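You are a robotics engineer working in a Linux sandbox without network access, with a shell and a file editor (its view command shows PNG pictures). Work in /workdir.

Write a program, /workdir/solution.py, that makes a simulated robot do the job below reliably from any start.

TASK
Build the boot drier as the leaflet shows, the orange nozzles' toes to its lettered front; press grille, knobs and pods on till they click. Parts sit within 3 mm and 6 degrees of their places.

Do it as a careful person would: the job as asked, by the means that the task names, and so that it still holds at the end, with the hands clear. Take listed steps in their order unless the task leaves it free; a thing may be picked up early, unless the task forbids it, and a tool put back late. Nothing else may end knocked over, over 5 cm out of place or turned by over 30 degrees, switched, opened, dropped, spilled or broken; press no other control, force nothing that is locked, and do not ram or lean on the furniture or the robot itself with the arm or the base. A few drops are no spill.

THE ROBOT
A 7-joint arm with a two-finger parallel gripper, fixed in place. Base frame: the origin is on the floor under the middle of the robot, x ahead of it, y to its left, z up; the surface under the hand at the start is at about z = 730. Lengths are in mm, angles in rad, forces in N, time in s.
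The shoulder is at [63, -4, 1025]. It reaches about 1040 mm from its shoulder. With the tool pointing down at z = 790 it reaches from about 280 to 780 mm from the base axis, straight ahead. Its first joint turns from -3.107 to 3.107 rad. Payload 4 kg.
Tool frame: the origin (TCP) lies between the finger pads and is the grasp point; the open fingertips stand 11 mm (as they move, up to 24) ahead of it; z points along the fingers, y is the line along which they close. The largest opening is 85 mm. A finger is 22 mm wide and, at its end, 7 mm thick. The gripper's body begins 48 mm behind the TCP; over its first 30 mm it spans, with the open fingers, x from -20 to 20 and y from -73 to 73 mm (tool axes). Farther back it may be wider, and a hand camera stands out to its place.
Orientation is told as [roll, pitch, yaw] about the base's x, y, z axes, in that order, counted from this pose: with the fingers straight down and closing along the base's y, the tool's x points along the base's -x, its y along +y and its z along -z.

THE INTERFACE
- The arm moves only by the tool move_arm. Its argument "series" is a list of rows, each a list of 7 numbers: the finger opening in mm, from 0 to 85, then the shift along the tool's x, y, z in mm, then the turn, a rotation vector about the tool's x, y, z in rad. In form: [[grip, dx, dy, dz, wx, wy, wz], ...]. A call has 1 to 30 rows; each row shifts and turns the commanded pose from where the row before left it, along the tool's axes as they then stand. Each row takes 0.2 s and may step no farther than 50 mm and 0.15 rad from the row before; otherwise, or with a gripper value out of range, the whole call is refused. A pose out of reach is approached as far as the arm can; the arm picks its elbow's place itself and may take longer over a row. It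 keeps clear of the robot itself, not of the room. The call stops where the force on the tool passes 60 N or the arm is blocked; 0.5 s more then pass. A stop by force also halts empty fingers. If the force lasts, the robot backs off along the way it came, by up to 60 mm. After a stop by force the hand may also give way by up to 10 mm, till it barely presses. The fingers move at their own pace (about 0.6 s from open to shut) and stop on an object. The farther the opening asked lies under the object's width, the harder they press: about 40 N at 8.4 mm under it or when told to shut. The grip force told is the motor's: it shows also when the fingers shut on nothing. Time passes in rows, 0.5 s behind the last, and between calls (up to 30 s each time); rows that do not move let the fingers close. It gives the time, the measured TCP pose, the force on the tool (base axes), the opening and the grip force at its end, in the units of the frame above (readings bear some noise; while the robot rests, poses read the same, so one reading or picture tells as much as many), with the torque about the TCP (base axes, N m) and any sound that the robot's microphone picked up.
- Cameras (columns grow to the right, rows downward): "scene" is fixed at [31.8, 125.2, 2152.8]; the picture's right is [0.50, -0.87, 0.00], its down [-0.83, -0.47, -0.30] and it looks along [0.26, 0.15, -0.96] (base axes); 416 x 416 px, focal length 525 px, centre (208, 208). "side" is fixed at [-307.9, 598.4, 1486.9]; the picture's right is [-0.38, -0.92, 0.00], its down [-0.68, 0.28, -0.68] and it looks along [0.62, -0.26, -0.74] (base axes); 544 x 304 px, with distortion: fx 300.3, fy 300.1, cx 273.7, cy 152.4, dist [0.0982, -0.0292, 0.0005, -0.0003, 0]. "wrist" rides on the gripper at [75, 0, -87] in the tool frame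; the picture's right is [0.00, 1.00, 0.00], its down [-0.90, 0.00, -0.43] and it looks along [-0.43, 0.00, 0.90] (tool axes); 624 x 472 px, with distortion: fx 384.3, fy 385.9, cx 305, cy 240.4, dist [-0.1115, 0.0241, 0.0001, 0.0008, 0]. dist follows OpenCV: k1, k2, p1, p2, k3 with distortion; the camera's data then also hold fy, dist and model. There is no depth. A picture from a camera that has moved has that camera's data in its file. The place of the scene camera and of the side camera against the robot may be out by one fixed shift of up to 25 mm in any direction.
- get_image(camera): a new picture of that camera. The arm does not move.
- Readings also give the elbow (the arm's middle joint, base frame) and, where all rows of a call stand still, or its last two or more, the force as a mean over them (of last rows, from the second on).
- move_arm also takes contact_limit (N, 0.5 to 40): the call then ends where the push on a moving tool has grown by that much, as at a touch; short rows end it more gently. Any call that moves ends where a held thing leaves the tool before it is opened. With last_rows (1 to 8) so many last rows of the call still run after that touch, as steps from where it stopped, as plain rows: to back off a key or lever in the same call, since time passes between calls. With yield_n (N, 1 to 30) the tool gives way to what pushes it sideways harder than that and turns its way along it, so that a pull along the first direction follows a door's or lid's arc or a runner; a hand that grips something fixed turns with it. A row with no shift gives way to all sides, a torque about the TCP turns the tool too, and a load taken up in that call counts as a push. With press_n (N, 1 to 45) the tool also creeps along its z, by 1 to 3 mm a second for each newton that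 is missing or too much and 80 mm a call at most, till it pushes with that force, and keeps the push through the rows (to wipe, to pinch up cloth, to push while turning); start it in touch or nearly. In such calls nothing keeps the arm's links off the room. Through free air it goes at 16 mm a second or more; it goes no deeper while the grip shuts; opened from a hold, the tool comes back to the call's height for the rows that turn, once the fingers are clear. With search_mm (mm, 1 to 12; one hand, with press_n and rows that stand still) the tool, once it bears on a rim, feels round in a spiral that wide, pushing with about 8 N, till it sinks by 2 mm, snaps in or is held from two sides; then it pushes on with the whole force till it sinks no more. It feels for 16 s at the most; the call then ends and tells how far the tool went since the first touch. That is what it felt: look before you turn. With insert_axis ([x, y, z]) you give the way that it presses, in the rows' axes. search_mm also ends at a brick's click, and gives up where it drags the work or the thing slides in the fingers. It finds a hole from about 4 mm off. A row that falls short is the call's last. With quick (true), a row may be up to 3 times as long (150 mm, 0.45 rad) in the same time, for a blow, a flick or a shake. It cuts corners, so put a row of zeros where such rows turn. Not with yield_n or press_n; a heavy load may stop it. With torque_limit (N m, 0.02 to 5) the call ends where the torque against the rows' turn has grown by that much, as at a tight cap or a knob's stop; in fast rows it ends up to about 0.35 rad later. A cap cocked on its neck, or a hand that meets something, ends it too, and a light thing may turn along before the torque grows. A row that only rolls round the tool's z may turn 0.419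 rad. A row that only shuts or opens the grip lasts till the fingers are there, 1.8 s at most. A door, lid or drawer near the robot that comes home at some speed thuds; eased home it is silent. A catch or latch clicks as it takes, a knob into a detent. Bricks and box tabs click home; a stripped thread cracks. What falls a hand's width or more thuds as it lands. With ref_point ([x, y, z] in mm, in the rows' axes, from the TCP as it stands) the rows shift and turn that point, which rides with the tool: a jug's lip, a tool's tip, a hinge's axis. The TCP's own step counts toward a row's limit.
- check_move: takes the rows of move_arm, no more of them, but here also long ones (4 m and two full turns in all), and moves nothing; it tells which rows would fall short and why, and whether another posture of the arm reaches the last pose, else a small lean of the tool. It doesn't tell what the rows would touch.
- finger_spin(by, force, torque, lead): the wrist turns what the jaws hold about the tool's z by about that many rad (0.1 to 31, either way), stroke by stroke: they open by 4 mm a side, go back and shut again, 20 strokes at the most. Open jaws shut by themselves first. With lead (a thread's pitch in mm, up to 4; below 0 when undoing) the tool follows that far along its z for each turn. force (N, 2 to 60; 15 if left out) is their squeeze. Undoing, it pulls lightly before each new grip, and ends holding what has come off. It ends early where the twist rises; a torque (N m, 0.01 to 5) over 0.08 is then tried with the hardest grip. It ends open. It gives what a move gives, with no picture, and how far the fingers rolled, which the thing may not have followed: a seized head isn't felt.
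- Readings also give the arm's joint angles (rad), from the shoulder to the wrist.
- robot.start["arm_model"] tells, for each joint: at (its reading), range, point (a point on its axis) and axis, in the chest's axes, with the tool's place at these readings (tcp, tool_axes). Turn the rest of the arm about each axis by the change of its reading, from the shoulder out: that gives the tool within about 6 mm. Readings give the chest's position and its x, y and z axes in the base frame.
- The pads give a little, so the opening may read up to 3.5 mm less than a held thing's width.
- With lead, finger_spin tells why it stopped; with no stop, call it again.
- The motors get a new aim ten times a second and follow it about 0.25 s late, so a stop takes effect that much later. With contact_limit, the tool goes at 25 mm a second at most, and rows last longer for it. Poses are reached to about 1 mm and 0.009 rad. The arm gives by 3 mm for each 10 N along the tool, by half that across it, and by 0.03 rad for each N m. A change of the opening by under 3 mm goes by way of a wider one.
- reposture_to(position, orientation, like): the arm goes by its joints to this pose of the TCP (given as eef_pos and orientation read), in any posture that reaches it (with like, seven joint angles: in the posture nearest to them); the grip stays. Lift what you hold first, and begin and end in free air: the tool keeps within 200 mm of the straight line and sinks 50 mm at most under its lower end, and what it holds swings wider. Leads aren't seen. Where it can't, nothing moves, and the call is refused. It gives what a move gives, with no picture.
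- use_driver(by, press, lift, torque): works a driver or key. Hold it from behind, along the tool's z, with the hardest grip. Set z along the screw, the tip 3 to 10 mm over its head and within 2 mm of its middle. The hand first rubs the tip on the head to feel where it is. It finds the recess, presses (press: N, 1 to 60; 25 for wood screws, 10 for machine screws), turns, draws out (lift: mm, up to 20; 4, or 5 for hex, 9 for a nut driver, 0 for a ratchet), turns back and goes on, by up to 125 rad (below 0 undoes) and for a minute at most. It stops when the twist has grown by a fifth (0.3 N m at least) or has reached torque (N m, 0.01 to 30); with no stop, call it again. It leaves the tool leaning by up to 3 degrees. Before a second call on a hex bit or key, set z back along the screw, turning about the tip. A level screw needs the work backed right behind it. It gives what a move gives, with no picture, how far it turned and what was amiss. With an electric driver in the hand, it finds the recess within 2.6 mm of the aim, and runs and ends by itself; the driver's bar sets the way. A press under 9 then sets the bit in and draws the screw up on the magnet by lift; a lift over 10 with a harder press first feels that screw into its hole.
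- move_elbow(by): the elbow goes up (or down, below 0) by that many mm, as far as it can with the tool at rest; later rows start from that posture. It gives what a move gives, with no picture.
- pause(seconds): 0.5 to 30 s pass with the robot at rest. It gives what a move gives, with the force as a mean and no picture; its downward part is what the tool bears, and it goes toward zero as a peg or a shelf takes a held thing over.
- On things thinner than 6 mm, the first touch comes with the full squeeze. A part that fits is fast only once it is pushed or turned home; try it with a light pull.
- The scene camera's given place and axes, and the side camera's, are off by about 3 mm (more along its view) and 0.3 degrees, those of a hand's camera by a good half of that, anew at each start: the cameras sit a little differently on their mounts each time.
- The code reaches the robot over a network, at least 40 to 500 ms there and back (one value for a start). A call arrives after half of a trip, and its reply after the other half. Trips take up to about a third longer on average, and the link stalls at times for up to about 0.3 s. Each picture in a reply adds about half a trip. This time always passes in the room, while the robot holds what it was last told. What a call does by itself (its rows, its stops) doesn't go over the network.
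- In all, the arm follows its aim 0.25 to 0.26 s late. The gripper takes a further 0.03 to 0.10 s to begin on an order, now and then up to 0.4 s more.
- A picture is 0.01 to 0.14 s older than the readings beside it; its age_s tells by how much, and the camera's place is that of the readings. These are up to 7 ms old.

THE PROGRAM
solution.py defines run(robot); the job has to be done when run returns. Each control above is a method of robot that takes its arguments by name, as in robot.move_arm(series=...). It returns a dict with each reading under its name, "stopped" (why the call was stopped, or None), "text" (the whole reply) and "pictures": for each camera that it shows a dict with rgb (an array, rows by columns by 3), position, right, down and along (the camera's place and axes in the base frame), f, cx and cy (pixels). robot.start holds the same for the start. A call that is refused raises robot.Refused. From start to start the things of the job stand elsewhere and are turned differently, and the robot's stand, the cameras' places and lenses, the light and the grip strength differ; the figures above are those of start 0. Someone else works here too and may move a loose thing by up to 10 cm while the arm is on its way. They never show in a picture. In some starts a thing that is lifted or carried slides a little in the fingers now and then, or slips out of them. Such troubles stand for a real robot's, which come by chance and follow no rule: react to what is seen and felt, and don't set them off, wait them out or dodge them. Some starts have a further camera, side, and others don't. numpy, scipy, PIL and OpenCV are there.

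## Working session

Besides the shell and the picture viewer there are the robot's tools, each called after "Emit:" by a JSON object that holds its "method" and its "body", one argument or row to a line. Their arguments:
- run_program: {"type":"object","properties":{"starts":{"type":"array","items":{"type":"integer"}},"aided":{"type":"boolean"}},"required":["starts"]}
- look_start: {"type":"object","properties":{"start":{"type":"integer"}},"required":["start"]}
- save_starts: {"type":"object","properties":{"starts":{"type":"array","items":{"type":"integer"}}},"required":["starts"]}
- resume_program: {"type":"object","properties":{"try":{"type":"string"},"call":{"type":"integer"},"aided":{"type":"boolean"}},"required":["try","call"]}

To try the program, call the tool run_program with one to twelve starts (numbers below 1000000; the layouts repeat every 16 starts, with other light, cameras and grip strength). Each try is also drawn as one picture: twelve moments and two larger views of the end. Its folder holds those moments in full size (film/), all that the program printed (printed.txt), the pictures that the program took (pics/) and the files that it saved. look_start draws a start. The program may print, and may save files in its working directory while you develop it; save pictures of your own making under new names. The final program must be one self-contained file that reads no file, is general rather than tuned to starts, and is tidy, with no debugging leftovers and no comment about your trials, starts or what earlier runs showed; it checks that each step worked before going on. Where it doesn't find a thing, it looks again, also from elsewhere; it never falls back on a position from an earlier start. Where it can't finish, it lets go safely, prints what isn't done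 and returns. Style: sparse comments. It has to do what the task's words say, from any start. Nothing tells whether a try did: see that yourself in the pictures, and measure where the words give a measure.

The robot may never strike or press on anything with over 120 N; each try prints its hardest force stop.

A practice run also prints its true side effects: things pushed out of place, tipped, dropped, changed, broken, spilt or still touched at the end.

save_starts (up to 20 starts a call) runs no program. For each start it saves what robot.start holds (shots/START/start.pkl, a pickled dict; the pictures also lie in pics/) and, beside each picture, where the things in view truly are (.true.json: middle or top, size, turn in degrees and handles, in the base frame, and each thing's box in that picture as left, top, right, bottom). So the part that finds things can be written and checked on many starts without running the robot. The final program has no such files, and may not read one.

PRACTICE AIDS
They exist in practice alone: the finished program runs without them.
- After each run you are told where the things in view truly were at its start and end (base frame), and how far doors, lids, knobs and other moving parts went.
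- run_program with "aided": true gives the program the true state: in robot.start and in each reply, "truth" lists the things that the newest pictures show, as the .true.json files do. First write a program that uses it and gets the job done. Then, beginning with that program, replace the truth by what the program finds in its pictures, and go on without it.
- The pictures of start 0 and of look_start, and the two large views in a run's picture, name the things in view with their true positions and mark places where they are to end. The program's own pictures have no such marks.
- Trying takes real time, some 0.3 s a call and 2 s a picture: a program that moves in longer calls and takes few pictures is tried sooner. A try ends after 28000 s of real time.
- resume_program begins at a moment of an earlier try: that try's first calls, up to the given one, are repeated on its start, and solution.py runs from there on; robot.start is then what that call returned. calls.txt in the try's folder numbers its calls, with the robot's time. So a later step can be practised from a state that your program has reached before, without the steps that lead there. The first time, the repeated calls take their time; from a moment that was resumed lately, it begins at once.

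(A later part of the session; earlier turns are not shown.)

```bash
cd /workdir; cat src/p5_plan.py src/p6_job.py
```

```text
# ---------------------------------------------------------------- planning

class Slot:
    """A place in the assembly: the foot's seat in the base's frame and the height at which it first engages."""

    def __init__(self, label, kind, at, seat, mouth, on=None, shoulder=None):
        self.label, self.kind, self.at, self.seat, self.mouth = label, kind, at, seat, mouth
        self.on, self.shoulder = on, shoulder

    def body(self, world):
        p = world.base.world([*self.at, self.seat])
        if self.on in world.placed:
            p[:2] = world.placed[self.on].p[:2]
        return Body(self.kind, p, upright(rotvec(world.base.R)[2] - np.pi / 2))


def leaflet_steps():
    sides = ('left', 'right')
    names = [f'{row} {side}' for row in ('rear', 'front') for side in sides]
    risers = [Slot(f'{name} riser', RISER, at, 0, 20) for name, at in zip(names, REAR + FRONT)]
    extensions = [Slot(f'{side} extension', EXTENSION, s.at, 75, 95, s) for side, s in zip(sides, risers)]
    return ([Slot('blue knob', BLUE_KNOB, TIME, 0, 12.5), Slot('red knob', RED_KNOB, HEAT, 0, 12.5),
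             Slot('filter', FILTER, (0, 0), 0, 9.5)]
            + [Slot(f'{side} pod', POD, at, 0, 12) for side, at in zip(sides, SOCKETS)]
            + [Slot('grille', GRILLE, (0, 0), 0, 18)] + risers
            + [Slot(f'{name} cup', CUP, s.at, 26, 95, s, shoulder=75) for name, s in zip(names, risers)]
            + extensions + [Slot(f'{side} cone', CONE, s.at, 75, 95, s) for side, s in zip(sides, risers[2:])]
            + [Slot(f'{side} boot', BOOT, s.at, 130, 150, s) for side, s in zip(sides, extensions)])


class Grasp:
    """A way to take a part: its pose in the tool's frame, the opening to come with, and where it is to go."""

    def __init__(self, part, hold, width, opening, back):
        self.part, self.hold, self.width, self.opening, self.back = part, hold, width, opening, back
        self.goal, self.direct = None, False

    def pose(self, back=0.0):
        p, R = self.part.holder(self.hold)
        return p - back * R[:, 2], R


class Planner:
    HOVER, RELEASE = 14, 14

    def __init__(self, arm, world):
        self.arm, self.world = arm, world

    def holds(self, part):
        """Ways to hold a part, as (cost, part turned about its axis, pose in the tool's frame, width, tilt on it)."""
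        kind, axis = part.shape, part.R[:, 2]
        level = part.R.T @ np.cross(Z, axis)
        first = np.arctan2(-level[0], level[1]) if part.lean > 0.1 and kind.round else 0.0
        tilts = np.radians(np.arange(-24, 24) * 7.5)
        for rank, (site, width, depth) in enumerate(kind.grips):
            spins = first + np.arange(24) * TAU / 24 if kind.round or rank else (0, np.pi)
            for spin, tilt in itertools.product(spins, tilts):
                R = upright(spin) @ turn(Y * tilt) @ DOWN
                lean = angle(part.R @ R[:, 2], -Z)
                if lean > 1.07 or abs((part.R @ R)[2, 1]) > 0.62:
                    continue
                turned = Body(kind, part.p, part.R @ upright(spin)) if kind.round else part
                R = turn(Y * tilt) @ DOWN if kind.round else R
                for less in range(0, depth, 3):
                    hold = Body(kind, Z * (tip_ahead(width) - depth + less) - site * R[2], R.T)
                    cost = 2 * rank + 0.3 * less + 1.5 * lean + 3 * abs((turned.R @ R)[2, 1])
                    yield cost, turned, hold, width, abs(tilt)

    def reach_for(self, part, hold, width, others):
        """The cost of coming to a hold, with the grasp."""
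        p, R = part.holder(hold)
        top = max(self.world.tray.p[2] + 103, part.world(part.shape.corners)[:, 2].max() + 22)
        back = np.clip((top - p[2]) / -R[2, 2] + 25, 55, 135)
        cost = max(self.arm.strain(q, R) for q in (p, p - back * R[:, 2], p + 45 * Z))
        best = (np.inf, None)
        for spare, extra in ((18, 0), (10, 0.7), (6, 2)):
            opening = min(width + spare, 85)
            points = hand_points(opening, width)
            if cost + extra < best[0] and clearance(points, p, R, [part]) > 0.5:
                total = cost + extra + crowding(points, p, R, others)
                on_the_way = (p - back * k * R[:, 2] for k in (0.2, 0.5, 1))
                if total < best[0] and all(clearance(points, q, R, others) > 2.5 for q in on_the_way):
                    best = (total, Grasp(part, hold, width, opening, back))
        return best

    def leave_cost(self, goal, hold, width, rise, others):
        p, R = goal.holder(hold)
        cost = max(self.arm.strain(q, R) for q in (p, p + rise * Z, p - 70 * R[:, 2]))
        if cost == np.inf or R[2, 2] > -0.45 or clearance(hand_points(width, width), p, R, others) < 0.8:
            return np.inf, None
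        return cost + crowding(hand_points(min(width + self.RELEASE, 85), width), p, R, others), goal

    def seat(self, slot, hold, width, others):
        """The best turn of a held part in its slot."""
        seat, options = slot.body(self.world), []
        for spin in np.arange(16) * TAU / 16 if slot.kind.round else [0]:
            goal = Body(slot.kind, seat.p, upright(spin) @ seat.R)
            p, R = goal.holder(hold)
            options.append((norm((p + R @ CAMERA - self.world.base.p)[:2]) / 200, goal))
        rise = slot.mouth - slot.seat + self.HOVER + 10
        return cheapest(options, lambda goal: self.leave_cost(goal, hold, width, rise, others))

    def free_spots(self, near, kind, others):
        tray = self.world.tray
        a, b, _ = tray.shape.solids[0][1] - 55
        spots = tray.world(grid(np.arange(-a, a, 20), np.arange(-b, b, 20), [0]))
        room = distance([body for body in others if body is not tray and body is not self.world.table], spots + 12 * Z)
        room = room - np.hypot(*kind.corners[:, :2].T).max()
        cost = np.abs(norm((spots - self.arm.shoulder)[:, :2]) - 470) / 90 + norm(spots - near) / 400
        cost, chosen = cost + np.maximum(0, 75 - room) / 14, []
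        for i in np.argsort(cost):
            if room[i] > 20 and len(chosen) < 7 and all(norm(spots[i] - spot) > 55 for _, spot in chosen):
                chosen.append((cost[i], spots[i]))
        return chosen

    def rest(self, hold, width, spots, lying, others):
        """The best pose on a free spot in which to leave a held part, standing or lying, for a better grasp."""
        kind, options = hold.shape, []
        turns = [turn((Y if kind.round else X) * side * np.pi / 2) for side in (-1, 1)] if lying else [np.eye(3)]
        for R0 in turns:
            low = (kind.corners @ R0.T)[:, 2].min()
            p, R = Body(kind, -Z * low, R0).holder(hold)
            if R[2, 2] > -0.45 or (hand_points(width, width) @ R.T + p)[:, 2].min() < 1.5:
                continue
            for (cost, spot), spin in itertools.product(spots, np.arange(12) * TAU / 12):
                R, out = upright(spin) @ R0, upright(self.arm.azimuth(spot)) @ X
                awkward = abs(R[:, 2] @ out) * 2 if lying else 0 if kind.round else 2 * max(0, R[:, 0] @ out + 0.3)
                goal = Body(kind, spot - Z * low - R[:, 2] * [1, 1, 0] * kind.height / 2, R)
                if distance(others, goal.world(kind.corners) + 16 * Z).min() > 14:
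                    options.append((cost + awkward - goal.holder(hold)[1][2, 2] + 1, goal))
        return cheapest(options, lambda goal: self.leave_cost(goal, hold, width, 45, others))

    def grasp(self, part, slot, failed=()):
        """Plans to take a part straight to its slot, or else to where it can be taken up better."""
        others, ends = self.world.bodies(without=part), {}
        holds = [option for option in self.holds(part) if self.arm.strain(*option[1].holder(option[2])) < np.inf]
        spots = self.free_spots(part.p, part.shape, others)

        def whole(way, turned, hold, width):
            key = (way, hold.p.round(1).tobytes(), hold.R.round(2).tobytes())
            if key not in ends:
                ends[key] = (self.seat(slot, hold, width, others) if way == 'seat'
                             else self.rest(hold, width, spots, way == 'lie', others))
            if ends[key][1] is None:
                return np.inf, None
            cost, grasp = self.reach_for(turned, hold, width, others)
            if grasp is None:
                return np.inf, None
            grasp.goal, grasp.direct = ends[key][1], way == 'seat'
            p, R = grasp.pose()
            cost += 3 * sum(norm(p - q) < 30 and abs(R[:, 1] @ Q[:, 1]) > 0.9 for q, Q in failed)
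            return cost + ends[key][0] + 0.08 * abs(self.arm.posture(p, R)[3] - self.arm.roll), grasp

        best = (np.inf, None)
        for way, price in (('seat', 0), ('stand', 9), ('lie', 20)):
            if best[0] > price + 4:
                options = [(price + cost + 2.5 * tilt * (way == 'seat'), way, turned, hold, width)
                           for cost, turned, hold, width, tilt in holds if way != 'seat' or tilt < 0.55]
                best = min(best, cheapest(options, whole, 900), key=lambda result: result[0])
        return best

    def vantage(self, target, sight, span, roll=None):
        """A clear pose from which the camera sees a target from span away, along about that sight."""
        arm, options, points = self.arm, [], hand_points(85, 85)
        bodies, azimuth = self.world.bodies(), arm.azimuth(target)
        tilts = [np.zeros(3)] + [upright(a) @ X * tilt for tilt in (0.22, 0.44) for a in np.arange(8) * TAU / 8]
        for tilt, yaw, extra in itertools.product(tilts, np.arange(1, 12) * TAU / 12, (0, 50)):
            R = upright(azimuth) @ turn(tilt) @ upright(yaw) @ DOWN
            cost = 3 * angle(R @ SIGHT, sight) + 0.4 * norm(tilt) + extra / 70
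            cost += 0.1 * abs(yaw - arm.roll) if roll is None else abs(yaw - roll)
            options.append((cost, target - R @ (SIGHT * (span + extra) + CAMERA), R))

        def check(p, R):
            cost, line = arm.strain(p, R), np.linspace(target, p + R @ CAMERA, 12)[2:]
            if cost == np.inf or clearance(points, p, R, bodies) < 20 or p[2] < self.world.tray.p[2] + 105:
                return np.inf, None
            return 0.4 * cost + 3 * (distance(bodies, line).min() < 0), (p, R)

        return cheapest(options, check)[1]

    def route(self, p, R, points):
        """The lowest arc to a pose that keeps the points of hand and load clear of everything."""
        arm, bodies = self.arm, self.world.bodies()
        level = min(p[2], arm.p[2])
        if norm((p - arm.p)[:2]) > 45 or norm(rotvec(arm.R.T @ R)) > 0.5:
            level = max(level, self.world.tray.p[2] + 108 - min((points @ Q[2]).min() for Q in (R, arm.R)))
        first, last = clearance(points, arm.p, arm.R, bodies), clearance(points, p, R, bodies)
        best = (-np.inf, None)
        for rise in range(0, 300, 25):
            poses = arm.arc(p, R, level + rise)
            run = np.cumsum([norm(a[0] - b[0]) + 60 * norm(rotvec(a[1].T @ b[1]))
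                             for a, b in zip([(arm.p, arm.R)] + poses, poses)])
            needed = np.minimum(20, np.minimum(first + 0.2 * run, last + 0.2 * (run[-1] - run)) - 2)
            spare = min(clearance(points, *pose, bodies) - need for pose, need in zip(poses, needed))
            if spare > 0:
                return poses
            best = max(best, (spare, poses), key=lambda result: result[0])
        if best[0] < -14:
            raise Trouble('no clear way')
        return best[1]



# ---------------------------------------------------------------- the job

class Job:
    def __init__(self, robot):
        self.robot, self.arm, self.eye = robot, Arm(robot), Eye()
        self.steps, self.failed = leaflet_steps(), []
        self.world = self.planner = self.sector = None
        self.hold = self.held_view = None

    def todo(self):
        return [slot for slot in self.steps if self.world is None or slot not in self.world.placed]

    # ---- looking

    def look(self):
        self.arm.rest()
        view = View(self.robot.get_image(camera='wrist')['pictures']['wrist'], self.eye, self.arm.opening)
        self.arm.agree(view.hand[0])
        return view

    def go(self, p, R):
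        if self.world is None:
            return self.arm.follow(self.arm.arc(p, R))
        points = hand_points(round(self.arm.width or self.arm.grip), round(self.arm.width or self.arm.grip))
        if self.hold:
            points = np.vstack([points, self.hold.world(self.hold.shape.corners)])
        self.arm.follow(self.planner.route(p, R, points))

    def look_at(self, target, sights, span, rolls=None):
        views = []
        for sight, roll in zip(sights, rolls or itertools.repeat(None)):
            pose = self.planner.vantage(target, sight, span, roll)
            if pose:
                self.go(*pose)
                views.append(self.look())
        return views

    def find_sector(self):
        """The azimuths between which the overhead camera shows the tray's felt."""
        view = View(self.robot.get_image(camera='scene')['pictures']['scene'], Eye())
        rows, columns = np.nonzero(ndimage.binary_erosion(felt_mask(view.rgb), np.ones((3, 3))))
        if len(rows) > 500:
            offsets = view.on_plane(np.c_[columns, rows], TABLE_Z + TRAY_HEIGHT) - self.arm.shoulder
            offsets = offsets[norm(offsets[:, :2]) < 900]
            if len(offsets) > 500:
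                return np.percentile(np.arctan2(offsets[:, 1], offsets[:, 0]), [0.5, 99.5]) + [0.2, -0.2]
        return self.arm.azimuth(self.arm.p) + np.array([-0.6, 0.6])

    def sweep(self, radius=560):
        azimuths, views = np.linspace(*self.sector, 5), []
        stops = [(a, np.pi / 2) for a in azimuths] + [(a, 1.5 * np.pi) for a in azimuths[::-1]]
        for azimuth, yaw in stops if self.arm.roll < np.pi else stops[::-1]:
            p = (self.arm.shoulder + upright(azimuth) @ X * radius) * [1, 1, 0] + 1100 * Z
            self.go(p, upright(azimuth + yaw) @ turn(Y * 0.15) @ DOWN)
            views.append(self.look())
        return views

    def comb(self):
        """Closer views of the whole table."""
        views, (a, b, _) = [], self.world.tray.shape.solids[0][1]
        for y, way in ((-b - 20, 1), (0, -1), (b + 40, 1)):
            for x in np.linspace(-a - 60, a + 60, 7)[::way]:
                views += self.look_at(self.world.tray.world([x, y, 0]), [-Z], 280)
        return views

    def get_bearings(self):
        """Finds tray and base, and calibrates the camera on the base's studs."""
        views = []
        for radius in (560, 470, 640):
            self.sector = self.find_sector()
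            views += self.sweep(radius)
            felt = np.vstack([np.log(v.smooth + 8)[felt_mask(v.rgb) & (v.open > 0)][::20] for v in views])
            if len(felt) < 1000:
                continue
            self.eye.felt = np.median(felt, 0)
            tray = find_tray(views)
            base = tray and find_base(views, tray)
            if base:
                break
        else:
            raise Trouble('the base is nowhere to be seen')
        self.world = World(views, tray, base)
        self.planner = Planner(self.arm, self.world)
        close = self.look_at(base.p, [-Z] * 4, 230, [0.9, 2.4, 3.9, 5.4][::1 if self.arm.roll < np.pi else -1])
        for reaches in ((6, 4, 3), (3, 2, 2, 1.5)):
            base = refine(base, views + close, [9, 9, 5, 0.003, 0.003, 0.1], (), reaches,
                          eye_spread=[2, 2, 4, 3, 3, 3])
        self.world.level_with(base)
        self.take_stock(views + close)

    def take_stock(self, views):
        """Checks what has been fitted, and finds the parts that are still needed."""
        world = self.world
        world.loose = []
        for slot in list(world.placed)[::-1]:
            if not slot.kind.clicks and not any(other.on is slot for other in world.placed):
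                self.check_slot(slot, views)
        for more in (list, self.comb):
            views = views + more()
            wanted = collections.Counter(slot.kind for slot in self.todo())
            wanted.subtract(part.shape for part in world.loose)
            find_parts(+wanted, views, world, world.tray.p, 620)
            if len(world.loose) == len(self.todo()):
                break

    def check_slot(self, slot, views):
        pass

    def survey(self):
        views = self.sweep()
        self.take_stock(views)

    def examine(self, part):
        """Looks closely at a part that has fallen or was seen poorly."""
        axis = part.R[:, 2] * [1, 1, 0]
        heading = np.arctan2(axis[1], axis[0]) if part.lean > 0.2 else self.arm.azimuth(part.p)
        sights = [upright(heading + a) @ turn(Y * 0.65) @ -Z for a in (0, np.pi / 2, np.pi)]
        views = self.look_at(part.middle, sights, 190)
        self.world.loose.remove(part)
        found = find_parts({part.shape: 1}, views, self.world, part.middle, 70) if views else []
        if not found:
            raise Trouble(f'the {part.shape.name} is not where it was')
        found[0].examined = True
        return found[0]

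    # ---- handling

    def choose(self, slot):
        """Plans the grasp of the handiest loose part for a slot."""
        world, best = self.world, (np.inf, None, None)
        parts = [part for part in world.loose if part.shape is slot.kind]
        for part in sorted(parts, key=lambda part: (not world.stands(part), norm(part.p - world.base.p))):
            if best[0] < 9:
                break
            if not part.examined and (part.score < SURE or not world.stands(part)):
                part = self.examine(part)
            best = min(best, (*self.planner.grasp(part, slot, self.failed), part), key=lambda plan: plan[0])
        if best[1] is None:
            raise Trouble(f'no {slot.kind.name} can be reached')
        return best[1:]

    def pick(self, grasp, part):
        arm, world = self.arm, self.world
        arm.grip = grasp.opening
        self.go(*grasp.pose(grasp.back))
        seen = sight_part(grasp.part, self.look(), world, world.screens(part))
        if seen.score < LIKELY:
            raise Trouble(f'the {part.shape.name} is not where it was')
        grasp.part = seen
        p, R = grasp.pose()
        self.failed.append((p, R))
        arm.follow([grasp.pose(grasp.back)] * 2)
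        for back in (16, 6, 0):
            if arm.feel(p - back * R[:, 2], 5, R if back > 6 else None):
                raise Trouble('the fingers met something on the way')
        arm.fingers(0)
        if abs(arm.opening - grasp.width + 0.7) > 3:
            raise Trouble(f'the fingers missed the {part.shape.name}')
        self.held_view = self.look()
        self.hold, arm.width = measure_hold(grasp, self.held_view, world), arm.opening
        world.loose.remove(part)
        arm.shift(arm.p + 30 * Z)

    def held(self):
        return self.hold.carried(self.arm.p, self.arm.R)

    def hover(self, goal, height):
        """Brings the held part above a goal, and measures anew how it sits in the fingers."""
        p, R = goal.holder(self.hold)
        self.go(p + height * Z, R)
        view = self.look()
        self.hold = track_hold(self.hold, self.held_view, view)
        self.held_view = view
        return view

    def lower(self, goal, height, limit=6.0, align=False):
        """Takes the held part's foot to a height above a goal; tells whether it touched something first."""
        R = goal.holder(self.hold)[1] if align else self.arm.R
        return self.arm.feel(goal.p + height * Z - R @ self.hold.p, limit, R)

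    def centre(self, goal, height):
        """Comes down in small steps to just above a height, each making up for the last one's error."""
        for above in (7, 4.5, 3, 2.2, 1.5):
            if self.lower(goal, height + above, align=above > 5):
                return
            if above < 4 and norm((self.held().p - goal.p)[:2]) < 0.3:
                return

    def insert(self, slot, goal):
        arm, mouth = self.arm, slot.mouth - slot.seat
        view = self.hover(goal, mouth + Planner.HOVER)
        arm.heard = ''
        for ledge, stop in [(mouth, 0)] if slot.shoulder is None else [(mouth, 60), (slot.shoulder - slot.seat, 0)]:
            self.centre(goal, ledge)
            self.lower(goal, stop or -3)
            if self.held().p[2] - goal.p[2] > stop + 2.5:
                self.feel_in()
                self.lower(goal, stop or -3)
        if slot.kind.clicks and 'snap' not in arm.heard:
            arm.feel(arm.p - 6 * Z, 25, step=2)
        gap = self.held().p[2] - goal.p[2]
        if gap > 2.5 or (slot.kind.clicks and 'snap' not in arm.heard):
            raise Trouble(f'the {slot.label} did not go home')

    def feel_in(self):
        arm = self.arm
        arm.call([[arm.grip] + [0.0] * 6] * 2, press_n=10, search_mm=5, insert_axis=list(-arm.R[2]))
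        arm.feel(arm.p - 3 * Z, 4)

    def let_go(self):
        arm, part = self.arm, self.held()
        arm.fingers(min(arm.width + Planner.RELEASE + 2, 85))
        self.hold = None
        behind = max(0, -((part.world(part.shape.corners) - arm.p) @ arm.R[:, 2]).min())
        arm.shift(arm.p - arm.R[:, 2] * (behind + 42))
        return part

    def put_down(self, goal):
        self.hover(goal, 25)
        self.lower(goal, 8, 4, align=True)
        self.lower(goal, -6, 4)
        part = self.let_go()
        part.score = 0
        self.world.loose.append(part)

    def attempt(self, slot):
        grasp, part = self.choose(slot)
        self.pick(grasp, part)
        if not grasp.direct:
            return self.put_down(grasp.goal)
        self.insert(slot, grasp.goal)
        part = self.let_go()
        part = sight_placed(part, slot.body(self.world), self.look(), self.world)
        self.world.placed[slot] = part
        self.failed = []

    def recover(self):
        """Gets the hand empty and clear."""
        arm, world = self.arm, self.world
        if arm.width:
            kind = self.hold.shape
            arm.shift(arm.p + Z * max(10, world.base.p[2] + 40 - self.held().p[2]))
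            spots = self.planner.free_spots(arm.p, kind, world.bodies())
            for lying in (False, True):
                goal = self.planner.rest(self.hold, round(arm.width), spots, lying, world.bodies())[1]
                if goal:
                    return self.put_down(goal)
        self.hold = None
        arm.fingers(min(arm.opening + 14, 85))
        arm.shift(arm.p - arm.R[:, 2] * 50)

    def work(self):
        self.get_bearings()
        tries = collections.Counter()
        while self.todo():
            slot = self.todo()[0]
            tries[slot] += 1
            if tries[slot] > 5:
                raise Trouble(f'the {slot.label} could not be fitted')
            try:
                self.attempt(slot)
            except Trouble as trouble:
                print(f'{slot.label}: {trouble}')
                self.recover()
                self.arm.grip = 85.0
                self.survey()


def run(robot):
    job = Job(robot)
    try:
        job.work()
    except Trouble as trouble:
        print('Stopped:', trouble)
    left = ', '.join(slot.label for slot in job.todo())
    print(f'Not done: {left}.' if left else 'The boot drier is built.')
```

```bash
cd /workdir; cat dev/build.py dev/dbg.py dev/h.py dev/gold.py dev/t24.py dev/t22.py dev/t23.py dev/t9.py dev/t14.py dev/x_servo.py
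```

```text
import glob,sys
src=''.join(open(f).read() for f in sorted(glob.glob('/workdir/src/p[0-9]*.py')))
if 'final' not in sys.argv: src+=open('/workdir/dev/dbg.py').read()
for a in sys.argv[1:]:
    if a.endswith('.py'): src+=open(a).read()
open('/workdir/solution.py','w').write(src)
compile(src,'s','exec'); print(len(src.splitlines()),'lines')


# ======================= DEV ONLY =======================
import pickle, time, sys, traceback
np.set_printoptions(precision=2, suppress=True, linewidth=200)
LOG, REC, ST = [], [], dict(n=0, t=0.0, rep=None)
def log(*a):
    LOG.append('%d %.0fs ' % (ST['n'], ST['t']) + ' '.join(str(x) for x in a))
def bd(b): return None if b is None else dict(kind=getattr(b.shape, 'name', 'x'), p=b.p.copy(), R=b.R.copy(), score=b.score)
def fb(b): return '%s p%s lean%.1f yaw%.1f sc%.2f' % (getattr(b.shape, 'name', ''), b.p.round(1), np.degrees(b.lean), np.degrees(np.arctan2(b.R[1, 0], b.R[0, 0])), b.score)
class Spy:
    def __init__(s, r): s.r, s.start, s.Refused = r, r.start, r.Refused
    def __getattr__(s, name):
        def f(**kw):
            rep = getattr(s.r, name)(**kw); ST['n'] += 1; ST['t'] = rep.get('t', ST['t']); ST['rep'] = rep
            if name == 'move_arm':
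                o = {k: v for k, v in kw.items() if k != 'series'}
                if rep['stopped'] or rep.get('heard') or 'press_n' in o:
                    log('   .', o, rep['eef_pos'], 'F', rep['ft_force'], 'op', rep['opening'], rep.get('heard', ''), (rep['stopped'] or '')[:110], rep['text'][:600].replace('\n', '|') if 'press_n' in o else '')
            return rep
        return f
def wrapm(cls, name, after=None, before=None):
    old = getattr(cls, name) if isinstance(cls, type) else cls[name]
    def new(*a, **k):
        if before: before(*a, **k)
        r = old(*a, **k)
        if after: after(r, *a, **k)
        return r
    if isinstance(cls, type): setattr(cls, name, new)
    else: cls[name] = new
def _look(v, job):
    fr = [f.name for f in traceback.extract_stack() if f.name not in ('new', '_look', 'run', 'work', '_run')][-3:]
    w = job.world; v.n = ST['n']
    REC.append(dict(n=ST['n'], tag='/'.join(fr), opening=job.arm.opening, read=(job.arm.p - job.arm.bias, job.arm.R.copy()), hand=v.hand, hold=bd(job.hold), truth=ST['rep'].get('truth'),
                    error=job.eye.error.copy(), felt=job.eye.felt, slot=job.todo()[0].label if job.todo() else None,
                    base=w and bd(w.base), tray=w and bd(w.tray), loose=w and [bd(b) for b in w.loose], placed=w and {s.label: bd(b) for s, b in w.placed.items()}))
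wrapm(Job, 'look', _look)
G = globals()
wrapm(Job, 'get_bearings', lambda r, j: log('bearings eye', j.eye.error, 'bias', j.arm.bias, 'base', fb(j.world.base)))
wrapm(Job, 'take_stock', lambda r, j, *a: log('stock', len(j.world.loose), 'of', len(j.todo()), [fb(p) for p in j.world.loose if p.score < 0.66 or not j.world.stands(p)]))
wrapm(Job, 'attempt', None, lambda j, s: log('==', s.label))
wrapm(Job, 'examine', lambda r, j, p: log(' examine', fb(p), '->', fb(r)))
wrapm(Job, 'choose', lambda r, j, s: log(' plan', fb(r[1]), 'tilt%.0f beta%.0f' % (np.degrees(angle(r[0].pose()[1][:, 2], -Z)), np.degrees(angle(r[0].hold.R[:, 2], -Z))), 'op', r[0].opening, 'roll%.1f' % j.arm.posture(*r[0].pose())[3], '' if r[0].direct else 'VIA ' + fb(r[0].goal)))
wrapm(G, 'sight_part', lambda r, p, *a: log(' sight d', (r.p - p.p).round(1), 'sc%.2f' % r.score))
wrapm(G, 'measure_hold', lambda r, g, v, w: log(' hold', r.p.round(2), 'vs plan', (r.p - g.hold.p).round(2), 'vs seen', (r.p - g.part.seen_from(*v.hand).p).round(2), 'rot', np.degrees(rotvec(r.R @ g.hold.R.T)).round(1), 'sc%.2f' % r.score))
wrapm(G, 'track_hold', lambda r, h, *a: log(' track d', (r.p - h.p).round(2), 'rot', np.degrees(rotvec(r.R @ h.R.T)).round(1), 'sc%.2f' % r.score))
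wrapm(G, 'sight_placed', lambda r, p, s, *a: log(' placed vs held', (r.p - p.p).round(2), 'vs seat', (r.p - s.p).round(2), 'sc%.2f' % r.score, '' if r.shape.round else 'yaw %.1f' % np.degrees(rotvec(r.R @ s.R.T)[2])))
def _lower(r, j, goal, h, *a, **k):
    ST.setdefault('low', []).append('%s%s' % ((j.held().p - goal.p).round(1), '!' if r else ''))
    if r or h < 0: log(' low', ' '.join(ST.pop('low')), 'lean%.1f' % np.degrees(angle(j.held().R[:, 2], goal.R[:, 2])))
wrapm(Job, 'lower', _lower)
_run = run
def run(robot):
    global print
    say = print
    def print(*a): log('PRINT', *a); say('[%d]' % ST['n'], *a)
    t0 = time.process_time()
    try:
        _run(Spy(robot))
    except Exception:
        log(traceback.format_exc()); say(traceback.format_exc()[-700:])
    say('calls', ST['n'], 'sim %.0f' % ST['t'], 'cpu %.0f' % (time.process_time() - t0))
    open('log.txt', 'w').write('\n'.join(LOG) + '\n'); pickle.dump(REC, open('rec.pkl', 'wb'))
import glob, pickle, time, sys, json
src=''.join(open(f).read() for f in sorted(glob.glob('/workdir/src/p[0-9]*.py')))
open('/workdir/dev/sol.py','w').write(src)
sys.path.insert(0,'/workdir/dev')
from sol import *
from data import *
COUNTS={BLUE_KNOB:1,RED_KNOB:1,FILTER:1,POD:2,GRILLE:1,RISER:4,CUP:4,EXTENSION:2,CONE:2,BOOT:2}
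np.set_printoptions(precision=2,suppress=True,linewidth=170)
def mkviews(ds,eye=None,op=85):
    eye=eye or Eye(); V=[View(d,eye,op) for d in ds]
    if eye.felt is None: eye.felt=np.median(np.vstack([np.log(v.smooth+8)[felt_mask(v.rgb)&(v.open>0)][::20] for v in V]),0)
    return V
def ld(run,n): return pickle.load(open(f'/workdir/runs/{run}/x_{n}.pkl','rb'))
def drawb(v,bodies,size=400,pad=12,hiding=(),full=False,col=(255,0,255)):
    ps=[v.project(outline(v,b,hiding,2.5)[0]) for b in bodies]; p=np.vstack(ps)
    im=np.clip(v.rgb[...,::-1],0,255).astype(np.uint8).copy()
    if full:
        for q in p: cv2.circle(im,tuple(np.round(q).astype(int)),0,col,-1)
        im[(v.open==0)&(cv2.dilate(v.open,np.ones((3,3)))>0)]=(0,255,255)
        return im[::-1,::-1].copy()
    if len(p)==0: return np.zeros((size,size,3),np.uint8)
    c=(p.max(0)+p.min(0))/2; h=(p.max(0)-p.min(0)).max()/2+pad; k=size/2/h
    im=cv2.warpAffine(im,np.array([[-k,0,size/2+k*c[0]],[0,-k,size/2+k*c[1]]]),(size,size),flags=cv2.INTER_CUBIC)
    for q in size/2-(p-c)*k: cv2.circle(im,tuple(np.round(q).astype(int)),1 if size>300 else 0,col,-1)
    return im
def sheet(ims,n,out='/workdir/v/a.png'):
    ims=list(ims)
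    while len(ims)%n: ims.append(ims[0]*0)
    cv2.imwrite(out,np.vstack([np.hstack(ims[i:i+n]) for i in range(0,len(ims),n)]))
def label(im,t): cv2.putText(im,t,(2,12),0,0.42,(0,0,0),3); cv2.putText(im,t,(2,12),0,0.42,(255,255,255),1); return im
KINDS={k.name:k for k in COUNTS}
def mb(d,shape=None):
    if d is None: return None
    b=Body(shape or KINDS[d['kind']],d['p'],d['R']); b.score=d['score']; return b
class Run:
    def __init__(s,name):
        s.dir=glob.glob(f'/workdir/runs/*{name}')[0]; s.rec=pickle.load(open(s.dir+'/rec.pkl','rb')); s.eye=Eye(); s.eye.felt=s.rec[-1]['felt']; s.eye.error=s.rec[-1]['error'].copy()
        s.by={r['n']:r for r in s.rec}
        fs=sorted(glob.glob(s.dir+'/pics/*_wrist.png'),key=lambda f:int(f.split('/')[-1].split('_')[0]))[-len(s.rec):]
        for r,f in zip(s.rec,fs): r['file']=f
    def view(s,r):
        if not isinstance(r,dict): r=s.by[r]
        d=json.load(open(r['file'][:-3]+'json')); d['rgb']=cv2.imread(r['file'])[...,::-1]
        v=View(d,s.eye,r['opening']); v.n=r['n']; v.rec=r; assert norm(v.hand[0]-r['hand'][0])<0.3; return v
    def tag(s,t): return [r for r in s.rec if t in r['tag']]
from h import *
def tracks(r,maxn=10**9):
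    """standing loose parts with the views in which they stood"""
    T=[]
    for x in r.rec:
        if x['n']>maxn: break
        for d in (x['loose'] or r.first):
            if d['R'][2,2]<0.9999 or d['score']<0.6 or d['kind'] in ('boot',): continue
            if 'pick' in x['tag'] and x['opening']<75 and norm(d['p'][:2]-x['hand'][0][:2])<25 and x['hand'][0][2]-d['p'][2]<76: continue
            for t in T:
                if t[0].shape.name==d['kind'] and norm(t[0].p[:2]-d['p'][:2])<2.5: t[1].append(x['n']); break
            else:
                b=mb(d); b.p[2]=742 if b.p[2]>x0(r)-6 else 730; T.append((b,[x['n']]))
    return T
def x0(r): return r.rec[20]['tray']['p'][2]
def gold(r,maxn=10**9,kinds=None):
    r.first=next(x['loose'] for x in r.rec if x['loose'])
    T=[t for t in tracks(r,maxn) if kinds is None or t[0].shape.name in kinds]; base=mb(r.rec[20]['base'],BASE); base.p[2]=797
    r.eye.error=np.zeros(6); use=[x for x in r.rec if x['n']<=maxn and not x['hold']][:70]; V={x['n']:r.view(x) for x in use}
    for reach in (6,4,3,2,2):
        rows=[]
        for i,(b,ns) in enumerate(T):
            hid=[o[0] for o in T if o[0] is not b and norm(o[0].p-b.p)<150]+[base]
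            for n in ns:
                if n not in V: continue
                v=V[n]
                if not v.shows(v.project(b.middle)): continue
                pts,off,sl,w=edge_terms(v,b,[h for h in hid if h is base or n in next(o[1] for o in T if o[0] is h)],reach)
                if len(pts)<10: continue
                cam,M=v.pose(); J=np.zeros((len(pts),6+2*len(T))); J[:,:3]=-sl@M.T; J[:,3:6]=-np.cross(pts-cam,sl)@M.T/1000; J[:,6+2*i:8+2*i]=sl[:,:2]
                rows.append((J,off,w))
        J,off,w=(np.concatenate(a) for a in zip(*rows))
        st=solve(J,off,w,reach,[2,2,4,3,3,3]+[5]*2*len(T),np.r_[r.eye.error,np.zeros(2*len(T))])
        r.eye.error=r.eye.error+st[:6]
        for i,(b,_) in enumerate(T): b.p[:2]+=st[6+2*i:8+2*i]
    return r.eye.error,T,V
def axis_err(e):
    """where a point on the tool axis is seen (x,y at its known z) with eye error e relative to zero"""
    out=[]
    for z in (25,70):
        cam=CAMERA+e[:3]@CAMERA_AXES; M=turn(-e[3:]/1000)@CAMERA_AXES
        ray=((Z*z-CAMERA)@CAMERA_AXES.T)@M; q=cam+ray*(z-cam[2])/ray[2]; out+=list(q[:2])
    return np.array(out)
if __name__=='__main__':
  G={}
  for n in sys.argv[1:]:
    r=Run(n); e,T,V=gold(r); G[n]=e.copy(); print(n,'gold',e,axis_err(e),len(T),len(V))
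    b=mb(r.rec[20]['base'],BASE); vs=list(V.values())[:14]
    r.eye.error=np.zeros(6); c=Body(BASE,[*b.p[:2],797],b.R)
    for reaches in ((6,4,3),(3,2,2,1.5)): c=refine(c,vs,[9,9,.01,.003,.003,.1],(),reaches,eye_spread=[2,2,4,3,3,3])
    print('      base',r.eye.error,axis_err(r.eye.error))
    del V,vs
    for k in (['cup'],['extension','cone','riser'],['pod','filter','blue knob','red knob','grille']):
        e=gold(r,kinds=k)[0]; print('      ',k[0],e,axis_err(e))
  pickle.dump(G,open('gold.pkl','wb'))
from h import *
G=pickle.load(open('gold.pkl','rb')); ims=[]
for n in G:
    r=Run(n); r.eye.error=G[n]; prev=None
    for x in r.rec:
        if 'pick' in x['tag']: prev=x
        elif 'hover' in x['tag']:
            a,b=r.view(prev),r.view(x); h=mb(x['hold']); part=h.carried(*a.hand)
            m=np.zeros(a.open.shape,np.uint8)
            for pc in part.shape.pieces: cv2.fillConvexPoly(m,cv2.convexHull(a.project(part.world(pc)).astype(np.int32)),1)
            fa=refine(part,[a],[3,.3,3,.003,.05,.003],(),(7,5,3,2),a.hand[1],a.hand[0]).seen_from(*a.hand)
            fb=refine(fa.carried(*b.hand),[b],[3,.3,3,.003,.05,.003],(),(7,5,3,2),b.hand[1],b.hand[0]).seen_from(*b.hand)
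            d=fb.p-fa.p; t=tightness(fa.carried(*b.hand),[b])/tightness(fa.carried(*a.hand),[a])
            if t<0.8 or norm(d)>1.2:
                print(n,x['n'],h.shape.name,'%.2f'%t,d,np.degrees(rotvec(fb.R@fa.R.T)).round(1),prev['opening'],x['opening'])
                ims+=[label(drawb(v,[fa.carried(*v.hand)],260,40),'%s %d'%(n[-1],v.n)) for v in (a,b)]
            prev=x
sheet(ims[:24],6)
from gold import *
for s in range(16,32):
    V=mkviews(pics(s)); tr=find_tray(V); b=find_base(V,tr); c=calibrate(b,V); e=V[0].eye.error
    near=copy.copy(V[0]); near.smooth=np.mean([v.smooth for v in V],0); near.cache={}; near.open=np.ones_like(near.open)
    print(s,e,c.p,np.degrees(rotvec(c.R)[2]).round(2),'%.2f %.2f'%(tightness(c,V),tightness(Body(STRIPS,*near.hand),[near])),near.tones()[tuple(np.round(near.project(Body(STRIPS,*near.hand).world([11,46,-10]))).astype(int)[::-1])])
from gold import *
for s in range(16,32):
    V=mkviews(pics(s)); tr=find_tray(V); b=find_base(V,tr); c=calibrate(b,V); w=World(V,tr,c)
    for n,p,R,sc in pickle.load(open(f'found{s}.pkl','rb')): w.loose.append(Body(KINDS[n],p,R))
    t0=time.time(); d={}
    for p in w.loose:
        if w.stands(p):
            f=refine(p,V,[3,3,3,1e-4,1e-4,1e-4],w.screens(p),(3,2,2)); d.setdefault(p.shape.name,[]).append(f.p[2]-w.floor(p.p))
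    a=np.concatenate(list(d.values())); print(s,'base %.2f parts med %.2f sd %.2f'%(c.p[2]-797,np.median(a),a.std()),' '.join('%s %.1f'%(k[:4],np.mean(d[k])) for k in sorted(d)),'%.1fs'%(time.time()-t0))
from h import *
import sol
B=pickle.load(open('bases.pkl','rb'))
NM=dict(riser='riser',cup='cup',ext='extension',boot='boot',cone='cone',filter='filter',pod='pod')
def world(s):
    V=mkviews(pics(s)); tr=find_tray(V); b=find_base(V,tr); b.p[2]=796.5
    VV=V+(mkviews(pics(s,'b'),V[0].eye) if s>=20 else [])
    b=refine(b,VV,[9,9,.1,.003,.003,.1],reaches=(4,3,2,2,1.5),eye_spread=[2,2,3,3,3,3])
    return V,World(V,tr,b)
if __name__=='__main__':
  for s in map(int,sys.argv[1:]):
    V,w=world(s); t0=time.time(); F=find_parts(COUNTS,V,w,w.tray.p,620)
    tb=w.table.shape.solids[0]
    print(s,len(F),'%.1fs'%(time.time()-t0),'leaf',w.tray.local(w.leaflet.p)[:2].round(),'%.2f'%w.leaflet.score,'tbl',(tb[0]-tb[1])[:2].round(),(tb[0]+tb[1])[:2].round(),'min %.2f'%min(p.score for p in F), 'missing',[k.name for k in COUNTS if sum(p.shape is k for p in F)<COUNTS[k]])
    er=[]
    for t in truth(s):
        c=[p for p in F if p.shape.name==NM[SHORT[t['name']]]]
        if not c: continue
        cen=lambda p:(lambda P:(P.max(0)+P.min(0))/2)(np.vstack(p.shape.pieces))
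        e=min((p.world(cen(p))-t['centre'] for p in c),key=norm); er.append(e)
        if norm(e)>2.5: print('   off',t['name'],t['centre'],e,t['tilt'])
    for p in F:
        if p.score<0.7 or not w.stands(p): print('   ',p.shape.name,p.p.round(),'lean %.0f sc %.2f'%(np.degrees(p.lean),p.score))
    pickle.dump([(p.shape.name,p.p,p.R,p.score) for p in F],open(f'found{s}.pkl','wb'))
from t10 import *
class Rb: pass
def mkarm(s):
    r=Rb(); r.start=pickle.load(open(f'../shots/{s%16}/start.pkl','rb')); return Arm(r)
if __name__=='__main__':
  for s in map(int,sys.argv[1:]):
    V,w,F=loadw(s); w.loose=F; arm=mkarm(s); pl=Planner(arm,w); t0=time.time(); out=[]
    for slot in leaflet_steps():
        t1=time.time(); c=[(pl.grasp(p,slot),p) for p in w.loose if p.shape is slot.kind]
        (cost,g),p=min(c,key=lambda x:x[0][0]); n=0
        while True:
            if g is None: out.append(f'NONE {slot.label} {p.p.round()} lean {np.degrees(p.lean):.0f}'); break
            P,R=g.pose(); tl=np.degrees(angle(R[:,2],-Z)); b=np.degrees(angle(g.hold.R[:,2],-Z))
            if cost>3 or not g.direct: out.append(f'{slot.label} c{cost:.1f} at{p.p.round()} tilt{tl:.0f} beta{b:.0f} op{g.opening-g.width} '+('' if g.direct else f'-> lean{np.degrees(g.goal.lean):.0f} {g.goal.p.round()}'))
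            if g.direct or n>3: break
            w.loose.remove(p); p=g.goal; w.loose.append(p); cost,g=pl.grasp(p,slot); n+=1
        w.loose.remove(p); w.placed[slot]=slot.body(w)
    print(s,'%.0fs'%(time.time()-t0),'\n    '.join(['']+out))

def run(robot):
    arm=Arm(robot); eye=Eye(); out=[]
    p0=np.array([420.,350,900]); R=upright(0.8+2.5)@DOWN
    arm.follow(arm.arc(p0,R)); arm.rest()
    def seq(name,steps,pause=False,pic=False,**o):
        print(name); a=arm.p.copy(); Ra=arm.R.copy(); c=np.zeros(3); L=[]
        for d in steps:
            d=np.array(d,float); c+=d
            arm.call([[85.]+[float(v) for v in d@R]+[0.,0.,0.]],**o); e=arm.p-a-c; s='%s r%s'%(e.round(1),(rotvec(arm.R@Ra.T)*1000).round())
            if pause: arm.rest(); s+=' then %s'%(arm.p-a-c).round(1)
            if pic:
                v=View(robot.get_image(camera='wrist')['pictures']['wrist'],eye,85); s+=' cam %s'%(v.hand[0]-a-c).round(2)
            print('   ',d,s)
    seq('down 2 plain',[(0,0,-2)]*6,True,True)
    seq('down 2 contact',[(0,0,-2)]*6,True,contact_limit=6)
    seq('lateral .5',[(.5,0,0)]*4+[(-.5,0,0)]*4+[(0,.5,0)]*4,True)
    seq('mixed',[(.5,0,-1),(-.5,0,-1),(0,.5,-1),(0,-.5,-1),(.3,.3,-1),(-.3,-.3,-1)],True,contact_limit=6)
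    seq('zero',[(0,0,0)]*4,True,contact_limit=6)
    seq('down 10',[(0,0,-10)]*3+[(0,0,10)]*3,True,contact_limit=6)
```

```bash
cd /workdir; cut -c1-190 runs/009_start0/log.txt | head -90; cat dev/data.py dev/t10.py
```

```text
43 70s stock 20 of 20 []
43 70s bearings eye [ 0.5   0.74 -1.14 -0.02 -1.95  1.71] bias [-0.29  0.87  0.05] base  p[427.2 421.4 794.5] lean0.1 yaw-45.0 sc0.00
43 70s == blue knob
43 70s  plan blue knob p[293.1 268.  740. ] lean0.0 yaw-0.0 sc1.00 tilt0 beta0 op 46 roll5.2 
46 82s  sight d [1. 0. 0.] sc0.89
53 93s  hold [-0.22  0.05 28.72] vs plan [-0.22  0.05  0.83] vs seen [-0.41  0.1  -0.  ] rot [-0.1 -0.3  0.3] sc0.76
57 101s  track d [0. 0. 0.] rot [0. 0. 0.] sc0.76
62 107s    . {'contact_limit': 6.0} [420.7, 345.0, 824.1] F [-0.3, 0.0, -0.4] op 27.6 snap stopped in row 4: the force on the tool changed by as much as was asked; the commanded pose now lie
62 107s  low [-0.3 -0.1 19.2] [-0.3  0.1 17.8] [-0.3 -0.3 15. ] [-0.2 -0.  15.4] [ 0.3 -0.6  1. ]! lean0.1
66 111s  placed vs held [-0.29 -0.43 -1.02] vs seat [ 0.05 -1.    0.  ] sc0.68 
66 111s == red knob
66 111s  plan red knob p[ -3.4 475.3 728. ] lean0.0 yaw-0.2 sc0.86 tilt0 beta0 op 46 roll2.2 
69 118s  sight d [0.2 0.4 0. ] sc0.70
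76 130s  hold [-1.8  -0.   27.19] vs plan [-1.8 -0.  -0.7] vs seen [-1.59 -0.02  0.01] rot [0.1 0.4 0.1] sc0.50
80 138s  track d [0. 0. 0.] rot [0. 0. 0.] sc0.50
86 145s    . {'contact_limit': 6.0} [354.8, 412.9, 832.0] F [-2.0, -0.6, 0.3] op 27.2  stopped in row 3: the force on the tool changed by as much as was asked; the commanded pose now lies on
86 145s  low [ 0.3 -1.9 19.4] [ 0.5  1.3 16.7] [-0.2 -0.4 15.4] [ 0.6  0.3 15.1] [ 0.2 -1.3 13.7] [ 0.1 -0.7 10.4]! lean0.3
87 154s    . {'press_n': 10, 'search_mm': 5, 'insert_axis': [np.float64(0.01199971200207359), np.float64(-0.004999619172512667), np.float64(0.9999155017900246)]} [347.9, 413.9, 822.2] F [0.7
88 156s    . {'contact_limit': 4} [347.8, 413.8, 822.6] F [0.6, 0.3, 0.7] op 27.2  stopped in row 1: the force on the tool changed by as much as was asked; the commanded pose now lies on the
89 157s    . {'contact_limit': 6.0} [347.9, 413.9, 822.7] F [-1.5, 0.1, 0.1] op 27.2  stopped in row 2: the force on the tool changed by as much as was asked; the commanded pose now lies on 
89 157s  low [-6.7  0.2  1.1]! lean0.5
90 159s PRINT red knob: the red knob did not go home
94 166s  track d [0. 0. 0.] rot [0. 0. 0.] sc0.50
96 170s    . {'contact_limit': 4} [425.1, 203.8, 766.9] F [-0.1, 0.1, 1.6] op 27.2  stopped in row 3: the force on the tool changed by as much as was asked; the commanded pose now lies on th
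96 170s  low [1.3 1.2 8.1] [-1.1 -0.  -0.3]! lean0.1
128 218s stock 19 of 19 []
128 218s == red knob
128 218s  plan red knob p[424.5 197.7 740. ] lean0.0 yaw-0.0 sc1.00 tilt0 beta0 op 46 roll3.4 
131 230s  sight d [-0.  -0.2  0. ] sc1.00
138 241s  hold [-0.01  0.1  28.16] vs plan [-0.01  0.1   0.27] vs seen [-0.32  0.91  0.  ] rot [0.4 0.6 0.1] sc0.70
142 248s  track d [0. 0. 0.] rot [0. 0. 0.] sc0.70
148 255s    . {'contact_limit': 6.0} [354.2, 414.5, 834.6] F [-0.2, -0.2, 0.4] op 27.7  stopped in row 3: the force on the tool changed by as much as was asked; the commanded pose now lies o
148 255s  low [-0.7  1.2 19.8] [-0.7 -1.5 17.9] [ 0.8  0.2 15.4] [-0.3 -0.3 14.5] [ 1.   0.7 13.4] [ 1.2  1.  12. ]! lean0.3
149 261s    . {'press_n': 10, 'search_mm': 5, 'insert_axis': [np.float64(0.011999712002073596), np.float64(-0.0019998546684909238), np.float64(0.999926001008661)]} [351.9, 413.8, 822.7] F [-
150 262s    . {'contact_limit': 4} [351.9, 413.8, 822.7] F [-0.8, 0.3, 1.1] op 27.7  stopped in row 1: the force on the tool changed by as much as was asked; the commanded pose now lies on t
151 264s    . {'contact_limit': 6.0} [351.9, 413.8, 822.7] F [0.4, -0.3, 0.1] op 27.7  stopped in row 1: the force on the tool changed by as much as was asked; the commanded pose now lies on
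151 264s  low [-0.9  0.2  0.1]! lean0.3
155 268s  placed vs held [ 0.03 -0.11 -0.08] vs seat [-0.91  0.09  0.  ] sc0.69 
155 268s == filter
155 268s  plan filter p[174.3 514.2 740. ] lean0.0 yaw-0.0 sc1.00 tilt0 beta0 op 54 roll2.3 
158 273s  sight d [-0.2 -0.2 -0. ] sc1.00
165 284s  hold [-1.37  0.12 35.24] vs plan [-1.37  0.12  1.14] vs seen [-0.97 -0.27  0.01] rot [-0.4  0.5  0. ] sc0.81
169 291s  track d [0. 0. 0.] rot [0. 0. 0.] sc0.81
174 298s  low [ 1.   0.7 15.7] [ 0.6 -0.7 13.7] [-0.1  1.1 13. ] [-0.2 -0.1 11.3] [ 0.3 -0.4  0.1] lean0.1
178 302s  placed vs held [-0.54  0.15 -0.13] vs seat [-0.21 -0.26  0.  ] sc0.67 
178 302s == left pod
178 302s  plan pod p[259.1 348.8 740. ] lean0.0 yaw0.0 sc0.80 tilt0 beta0 op 40 roll4.2 
181 308s  sight d [ 0.9 -0.3 -0. ] sc0.81
188 318s  hold [-0.57  0.24 40.03] vs plan [-0.57  0.24  0.75] vs seen [-0.12  0.18 -0.  ] rot [-0.1 -0.4  0.1] sc0.66
192 328s  track d [0. 0. 0.] rot [0. 0. 0.] sc0.66
198 336s    . {'contact_limit': 6.0} [363.9, 562.3, 835.0] F [0.2, 1.1, -0.6] op 21.9 snap stopped in row 4: the force on the tool changed by as much as was asked; the commanded pose now lie
198 336s  low [-0.2  0.8 18.4] [ 0.2  0.1 16.6] [ 0.6  0.1 15.6] [-1.4  0.1 14.5] [ 0.4 -0.4 13.1] [-0.4  0.6  0.3]! lean0.1
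202 340s  placed vs held [ 0.08  0.05 -0.32] vs seat [-0.28  0.67 -0.  ] sc0.69 
202 340s == right pod
202 340s  plan pod p[553.9 209.5 740. ] lean0.0 yaw-0.0 sc0.93 tilt0 beta0 op 40 roll1.4 
205 346s  sight d [ 0.5  0.7 -0. ] sc0.76
212 357s  hold [-0.15  0.04 39.4 ] vs plan [-0.15  0.04  0.11] vs seen [ 0.1  -1.05  0.  ] rot [ 0.1 -0.2  0. ] sc0.62
217 369s  track d [0. 0. 0.] rot [0. 0. 0.] sc0.62
223 377s    . {'contact_limit': 6.0} [570.2, 356.6, 834.6] F [3.3, -0.6, 1.0] op 21.9 snap stopped in row 4: the force on the tool changed by as much as was asked; the commanded pose now lie
223 377s  low [-0.8  0.9 17.4] [ 0.6 -0.  17.2] [ 0.8  0.2 14.9] [-1.   0.4 14.2] [ 0.9  0.  14.5] [ 1.4 -0.1  0.8]! lean0.1
227 381s  placed vs held [-0.4   0.25 -0.75] vs seat [ 0.97  0.15 -0.  ] sc0.75 
227 381s == grille
227 381s  plan grille p[621.1 -58.9 728. ] lean0.0 yaw0.1 sc0.80 tilt0 beta0 op 70 roll2.5 
230 390s  sight d [-0.2  0.8  0. ] sc0.82
237 402s  hold [ 0.92  0.06 26.14] vs plan [0.92 0.06 0.54] vs seen [ 0.15 -0.5  -0.  ] rot [ 0.2 -0.   0. ] sc0.83
241 413s  track d [0. 0. 0.] rot [0. 0. 0.] sc0.83
247 420s    . {'contact_limit': 6.0} [427.5, 419.0, 829.9] F [-0.9, -0.2, 1.6] op 50.6  stopped in row 4: the force on the tool changed by as much as was asked; the commanded pose now lies o
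247 420s  low [-0.5  0.9 25.6] [ 0.2 -0.2 22.5] [-0.8  1.2 21.3] [ 0.4 -1.  19.9] [-0.6  0.2 19.8] [-0.2 -0.6  9.2]! lean0.0
248 423s    . {'press_n': 10, 'search_mm': 5, 'insert_axis': [np.float64(2.168404344971009e-19), np.float64(-0.002999995500002025), np.float64(0.999995500003375)]} [428.5, 418.8, 821.1] F [0
249 424s    . {'contact_limit': 4} [428.5, 418.8, 821.1] F [-0.4, 0.1, 0.6] op 50.6  stopped in row 1: the force on the tool changed by as much as was asked; the commanded pose now lies on t
250 425s    . {'contact_limit': 6.0} [428.5, 418.8, 821.1] F [0.0, -0.6, 0.5] op 50.6  stopped in row 1: the force on the tool changed by as much as was asked; the commanded pose now lies on
250 425s  low [ 0.7 -0.8  0.4]! lean0.2
254 430s  placed vs held [ 0.06  0.19 -0.43] vs seat [ 0.77 -0.57  0.  ] sc0.75 
254 430s == rear left riser
254 430s  plan riser p[200.8 408.6 740. ] lean0.0 yaw0.0 sc0.84 tilt0 beta0 op 52.6 roll4.3 
257 435s  sight d [ 0.8 -0.2 -0. ] sc0.82
264 445s  hold [-0.64  0.33 73.27] vs plan [-0.64  0.33  2.01] vs seen [-0.61 -0.62 -0.  ] rot [-0.2 -0.4  0.1] sc0.73
269 457s  track d [0. 0. 0.] rot [0. 0. 0.] sc0.73
275 464s  low [ 0.1  0.6 27.7] [-0.8  0.4 24.5] [ 0.7 -0.1 23.4] [ 0.3  0.1 21.7] [ 0.2  0.2 21.5] [-0.1  1.3  0.1] lean0.5
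279 469s  placed vs held [-0.4  -0.54 -0.15] vs seat [-0.54  0.72  0.  ] sc0.71 
279 469s == rear right riser
279 469s  plan riser p[254.9 576.4 740. ] lean0.0 yaw0.0 sc0.86 tilt0 beta0 op 52.6 roll1.6 
282 474s  sight d [-0.3 -0.   0. ] sc0.73
289 484s  hold [-0.52 -0.06 71.52] vs plan [-0.52 -0.06  0.26] vs seen [-0.26 -0.09 -0.  ] rot [ 0.3 -0.3 -0. ] sc0.80
294 496s  track d [0. 0. 0.] rot [0. 0. 0.] sc0.80
300 504s  low [-2.3 -0.7 25.5] [ 0.5 -0.3 24.5] [-0.5 -0.9 23.3] [-0.1  0.5 21.2] [-0.2  0.4 21.4] [ 1.  -0.2  0.7] lean0.0
304 509s  placed vs held [-0.36 -0.02 -0.69] vs seat [ 0.69 -0.19  0.  ] sc0.61 
304 509s == front left riser
304 509s  plan riser p[662.1 304.7 740. ] lean0.0 yaw0.0 sc0.89 tilt0 beta0 op 52.6 roll5.0 
307 513s  sight d [ 1.3 -0.4  0. ] sc0.90
import glob, json, pickle, numpy as np
RUNS={int(g.split('start')[-1]):g for g in glob.glob('/workdir/runs/00[78]_start*')}
def pics(s,pat='s'):
    return [pickle.load(open(f,'rb')) for f in sorted(glob.glob(f'{RUNS[s]}/x_{pat}[0-9].pkl'))]
def truth(s):
    al={}
    for c in ['scene','wrist','side']:
        for th in json.load(open(f'/workdir/shots/{s%16}/pics/000_{c}.true.json'))['things']: al[(th['name'],tuple(th['centre']))]=th
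    return list(al.values())
SHORT={'black riser pipe':'riser','drip cup':'cup','grey extension pipe':'ext','boot nozzle':'boot','cone nozzle':'cone','air filter':'filter','scent pod':'pod'}
from t9 import *
K={k.name:k for k in COUNTS}
def loadw(s):
    V,w=world(s); VB=mkviews(pics(s,'b'),V[0].eye) if s>=20 else []
    F=[]
    for n,p,R,sc in pickle.load(open(f'found{s}.pkl','rb')): b=Body(K[n],p,R); b.score=sc; F.append(b)
    return V+VB,w,F
if __name__=='__main__':
  ims=[]
  for s,names in ((25,['cup','blue knob','grille','filter']),(30,['cup','pod','boot','cone'])):
    V,w,F=loadw(s)
    for n in names:
        b=min((f for f in F if f.shape.name==n),key=lambda f:norm(f.p-w.base.p))
        if n!='boot': b=refine(Body(b.shape,[*b.middle[:2],w.floor(b.p)]),V,[5,5,.1,1e-4,1e-4,1e-4],[w.base])
        vs=[v for v in V if outline(v,b,[w.base])[3]>0.9]
        vs.sort(key=lambda v:-angle(v.given-b.p,Z))
        for v in (vs[0],vs[len(vs)//2],vs[-1]): ims.append(drawb(v,[b],300,6))
  sheet(ims,6)
```

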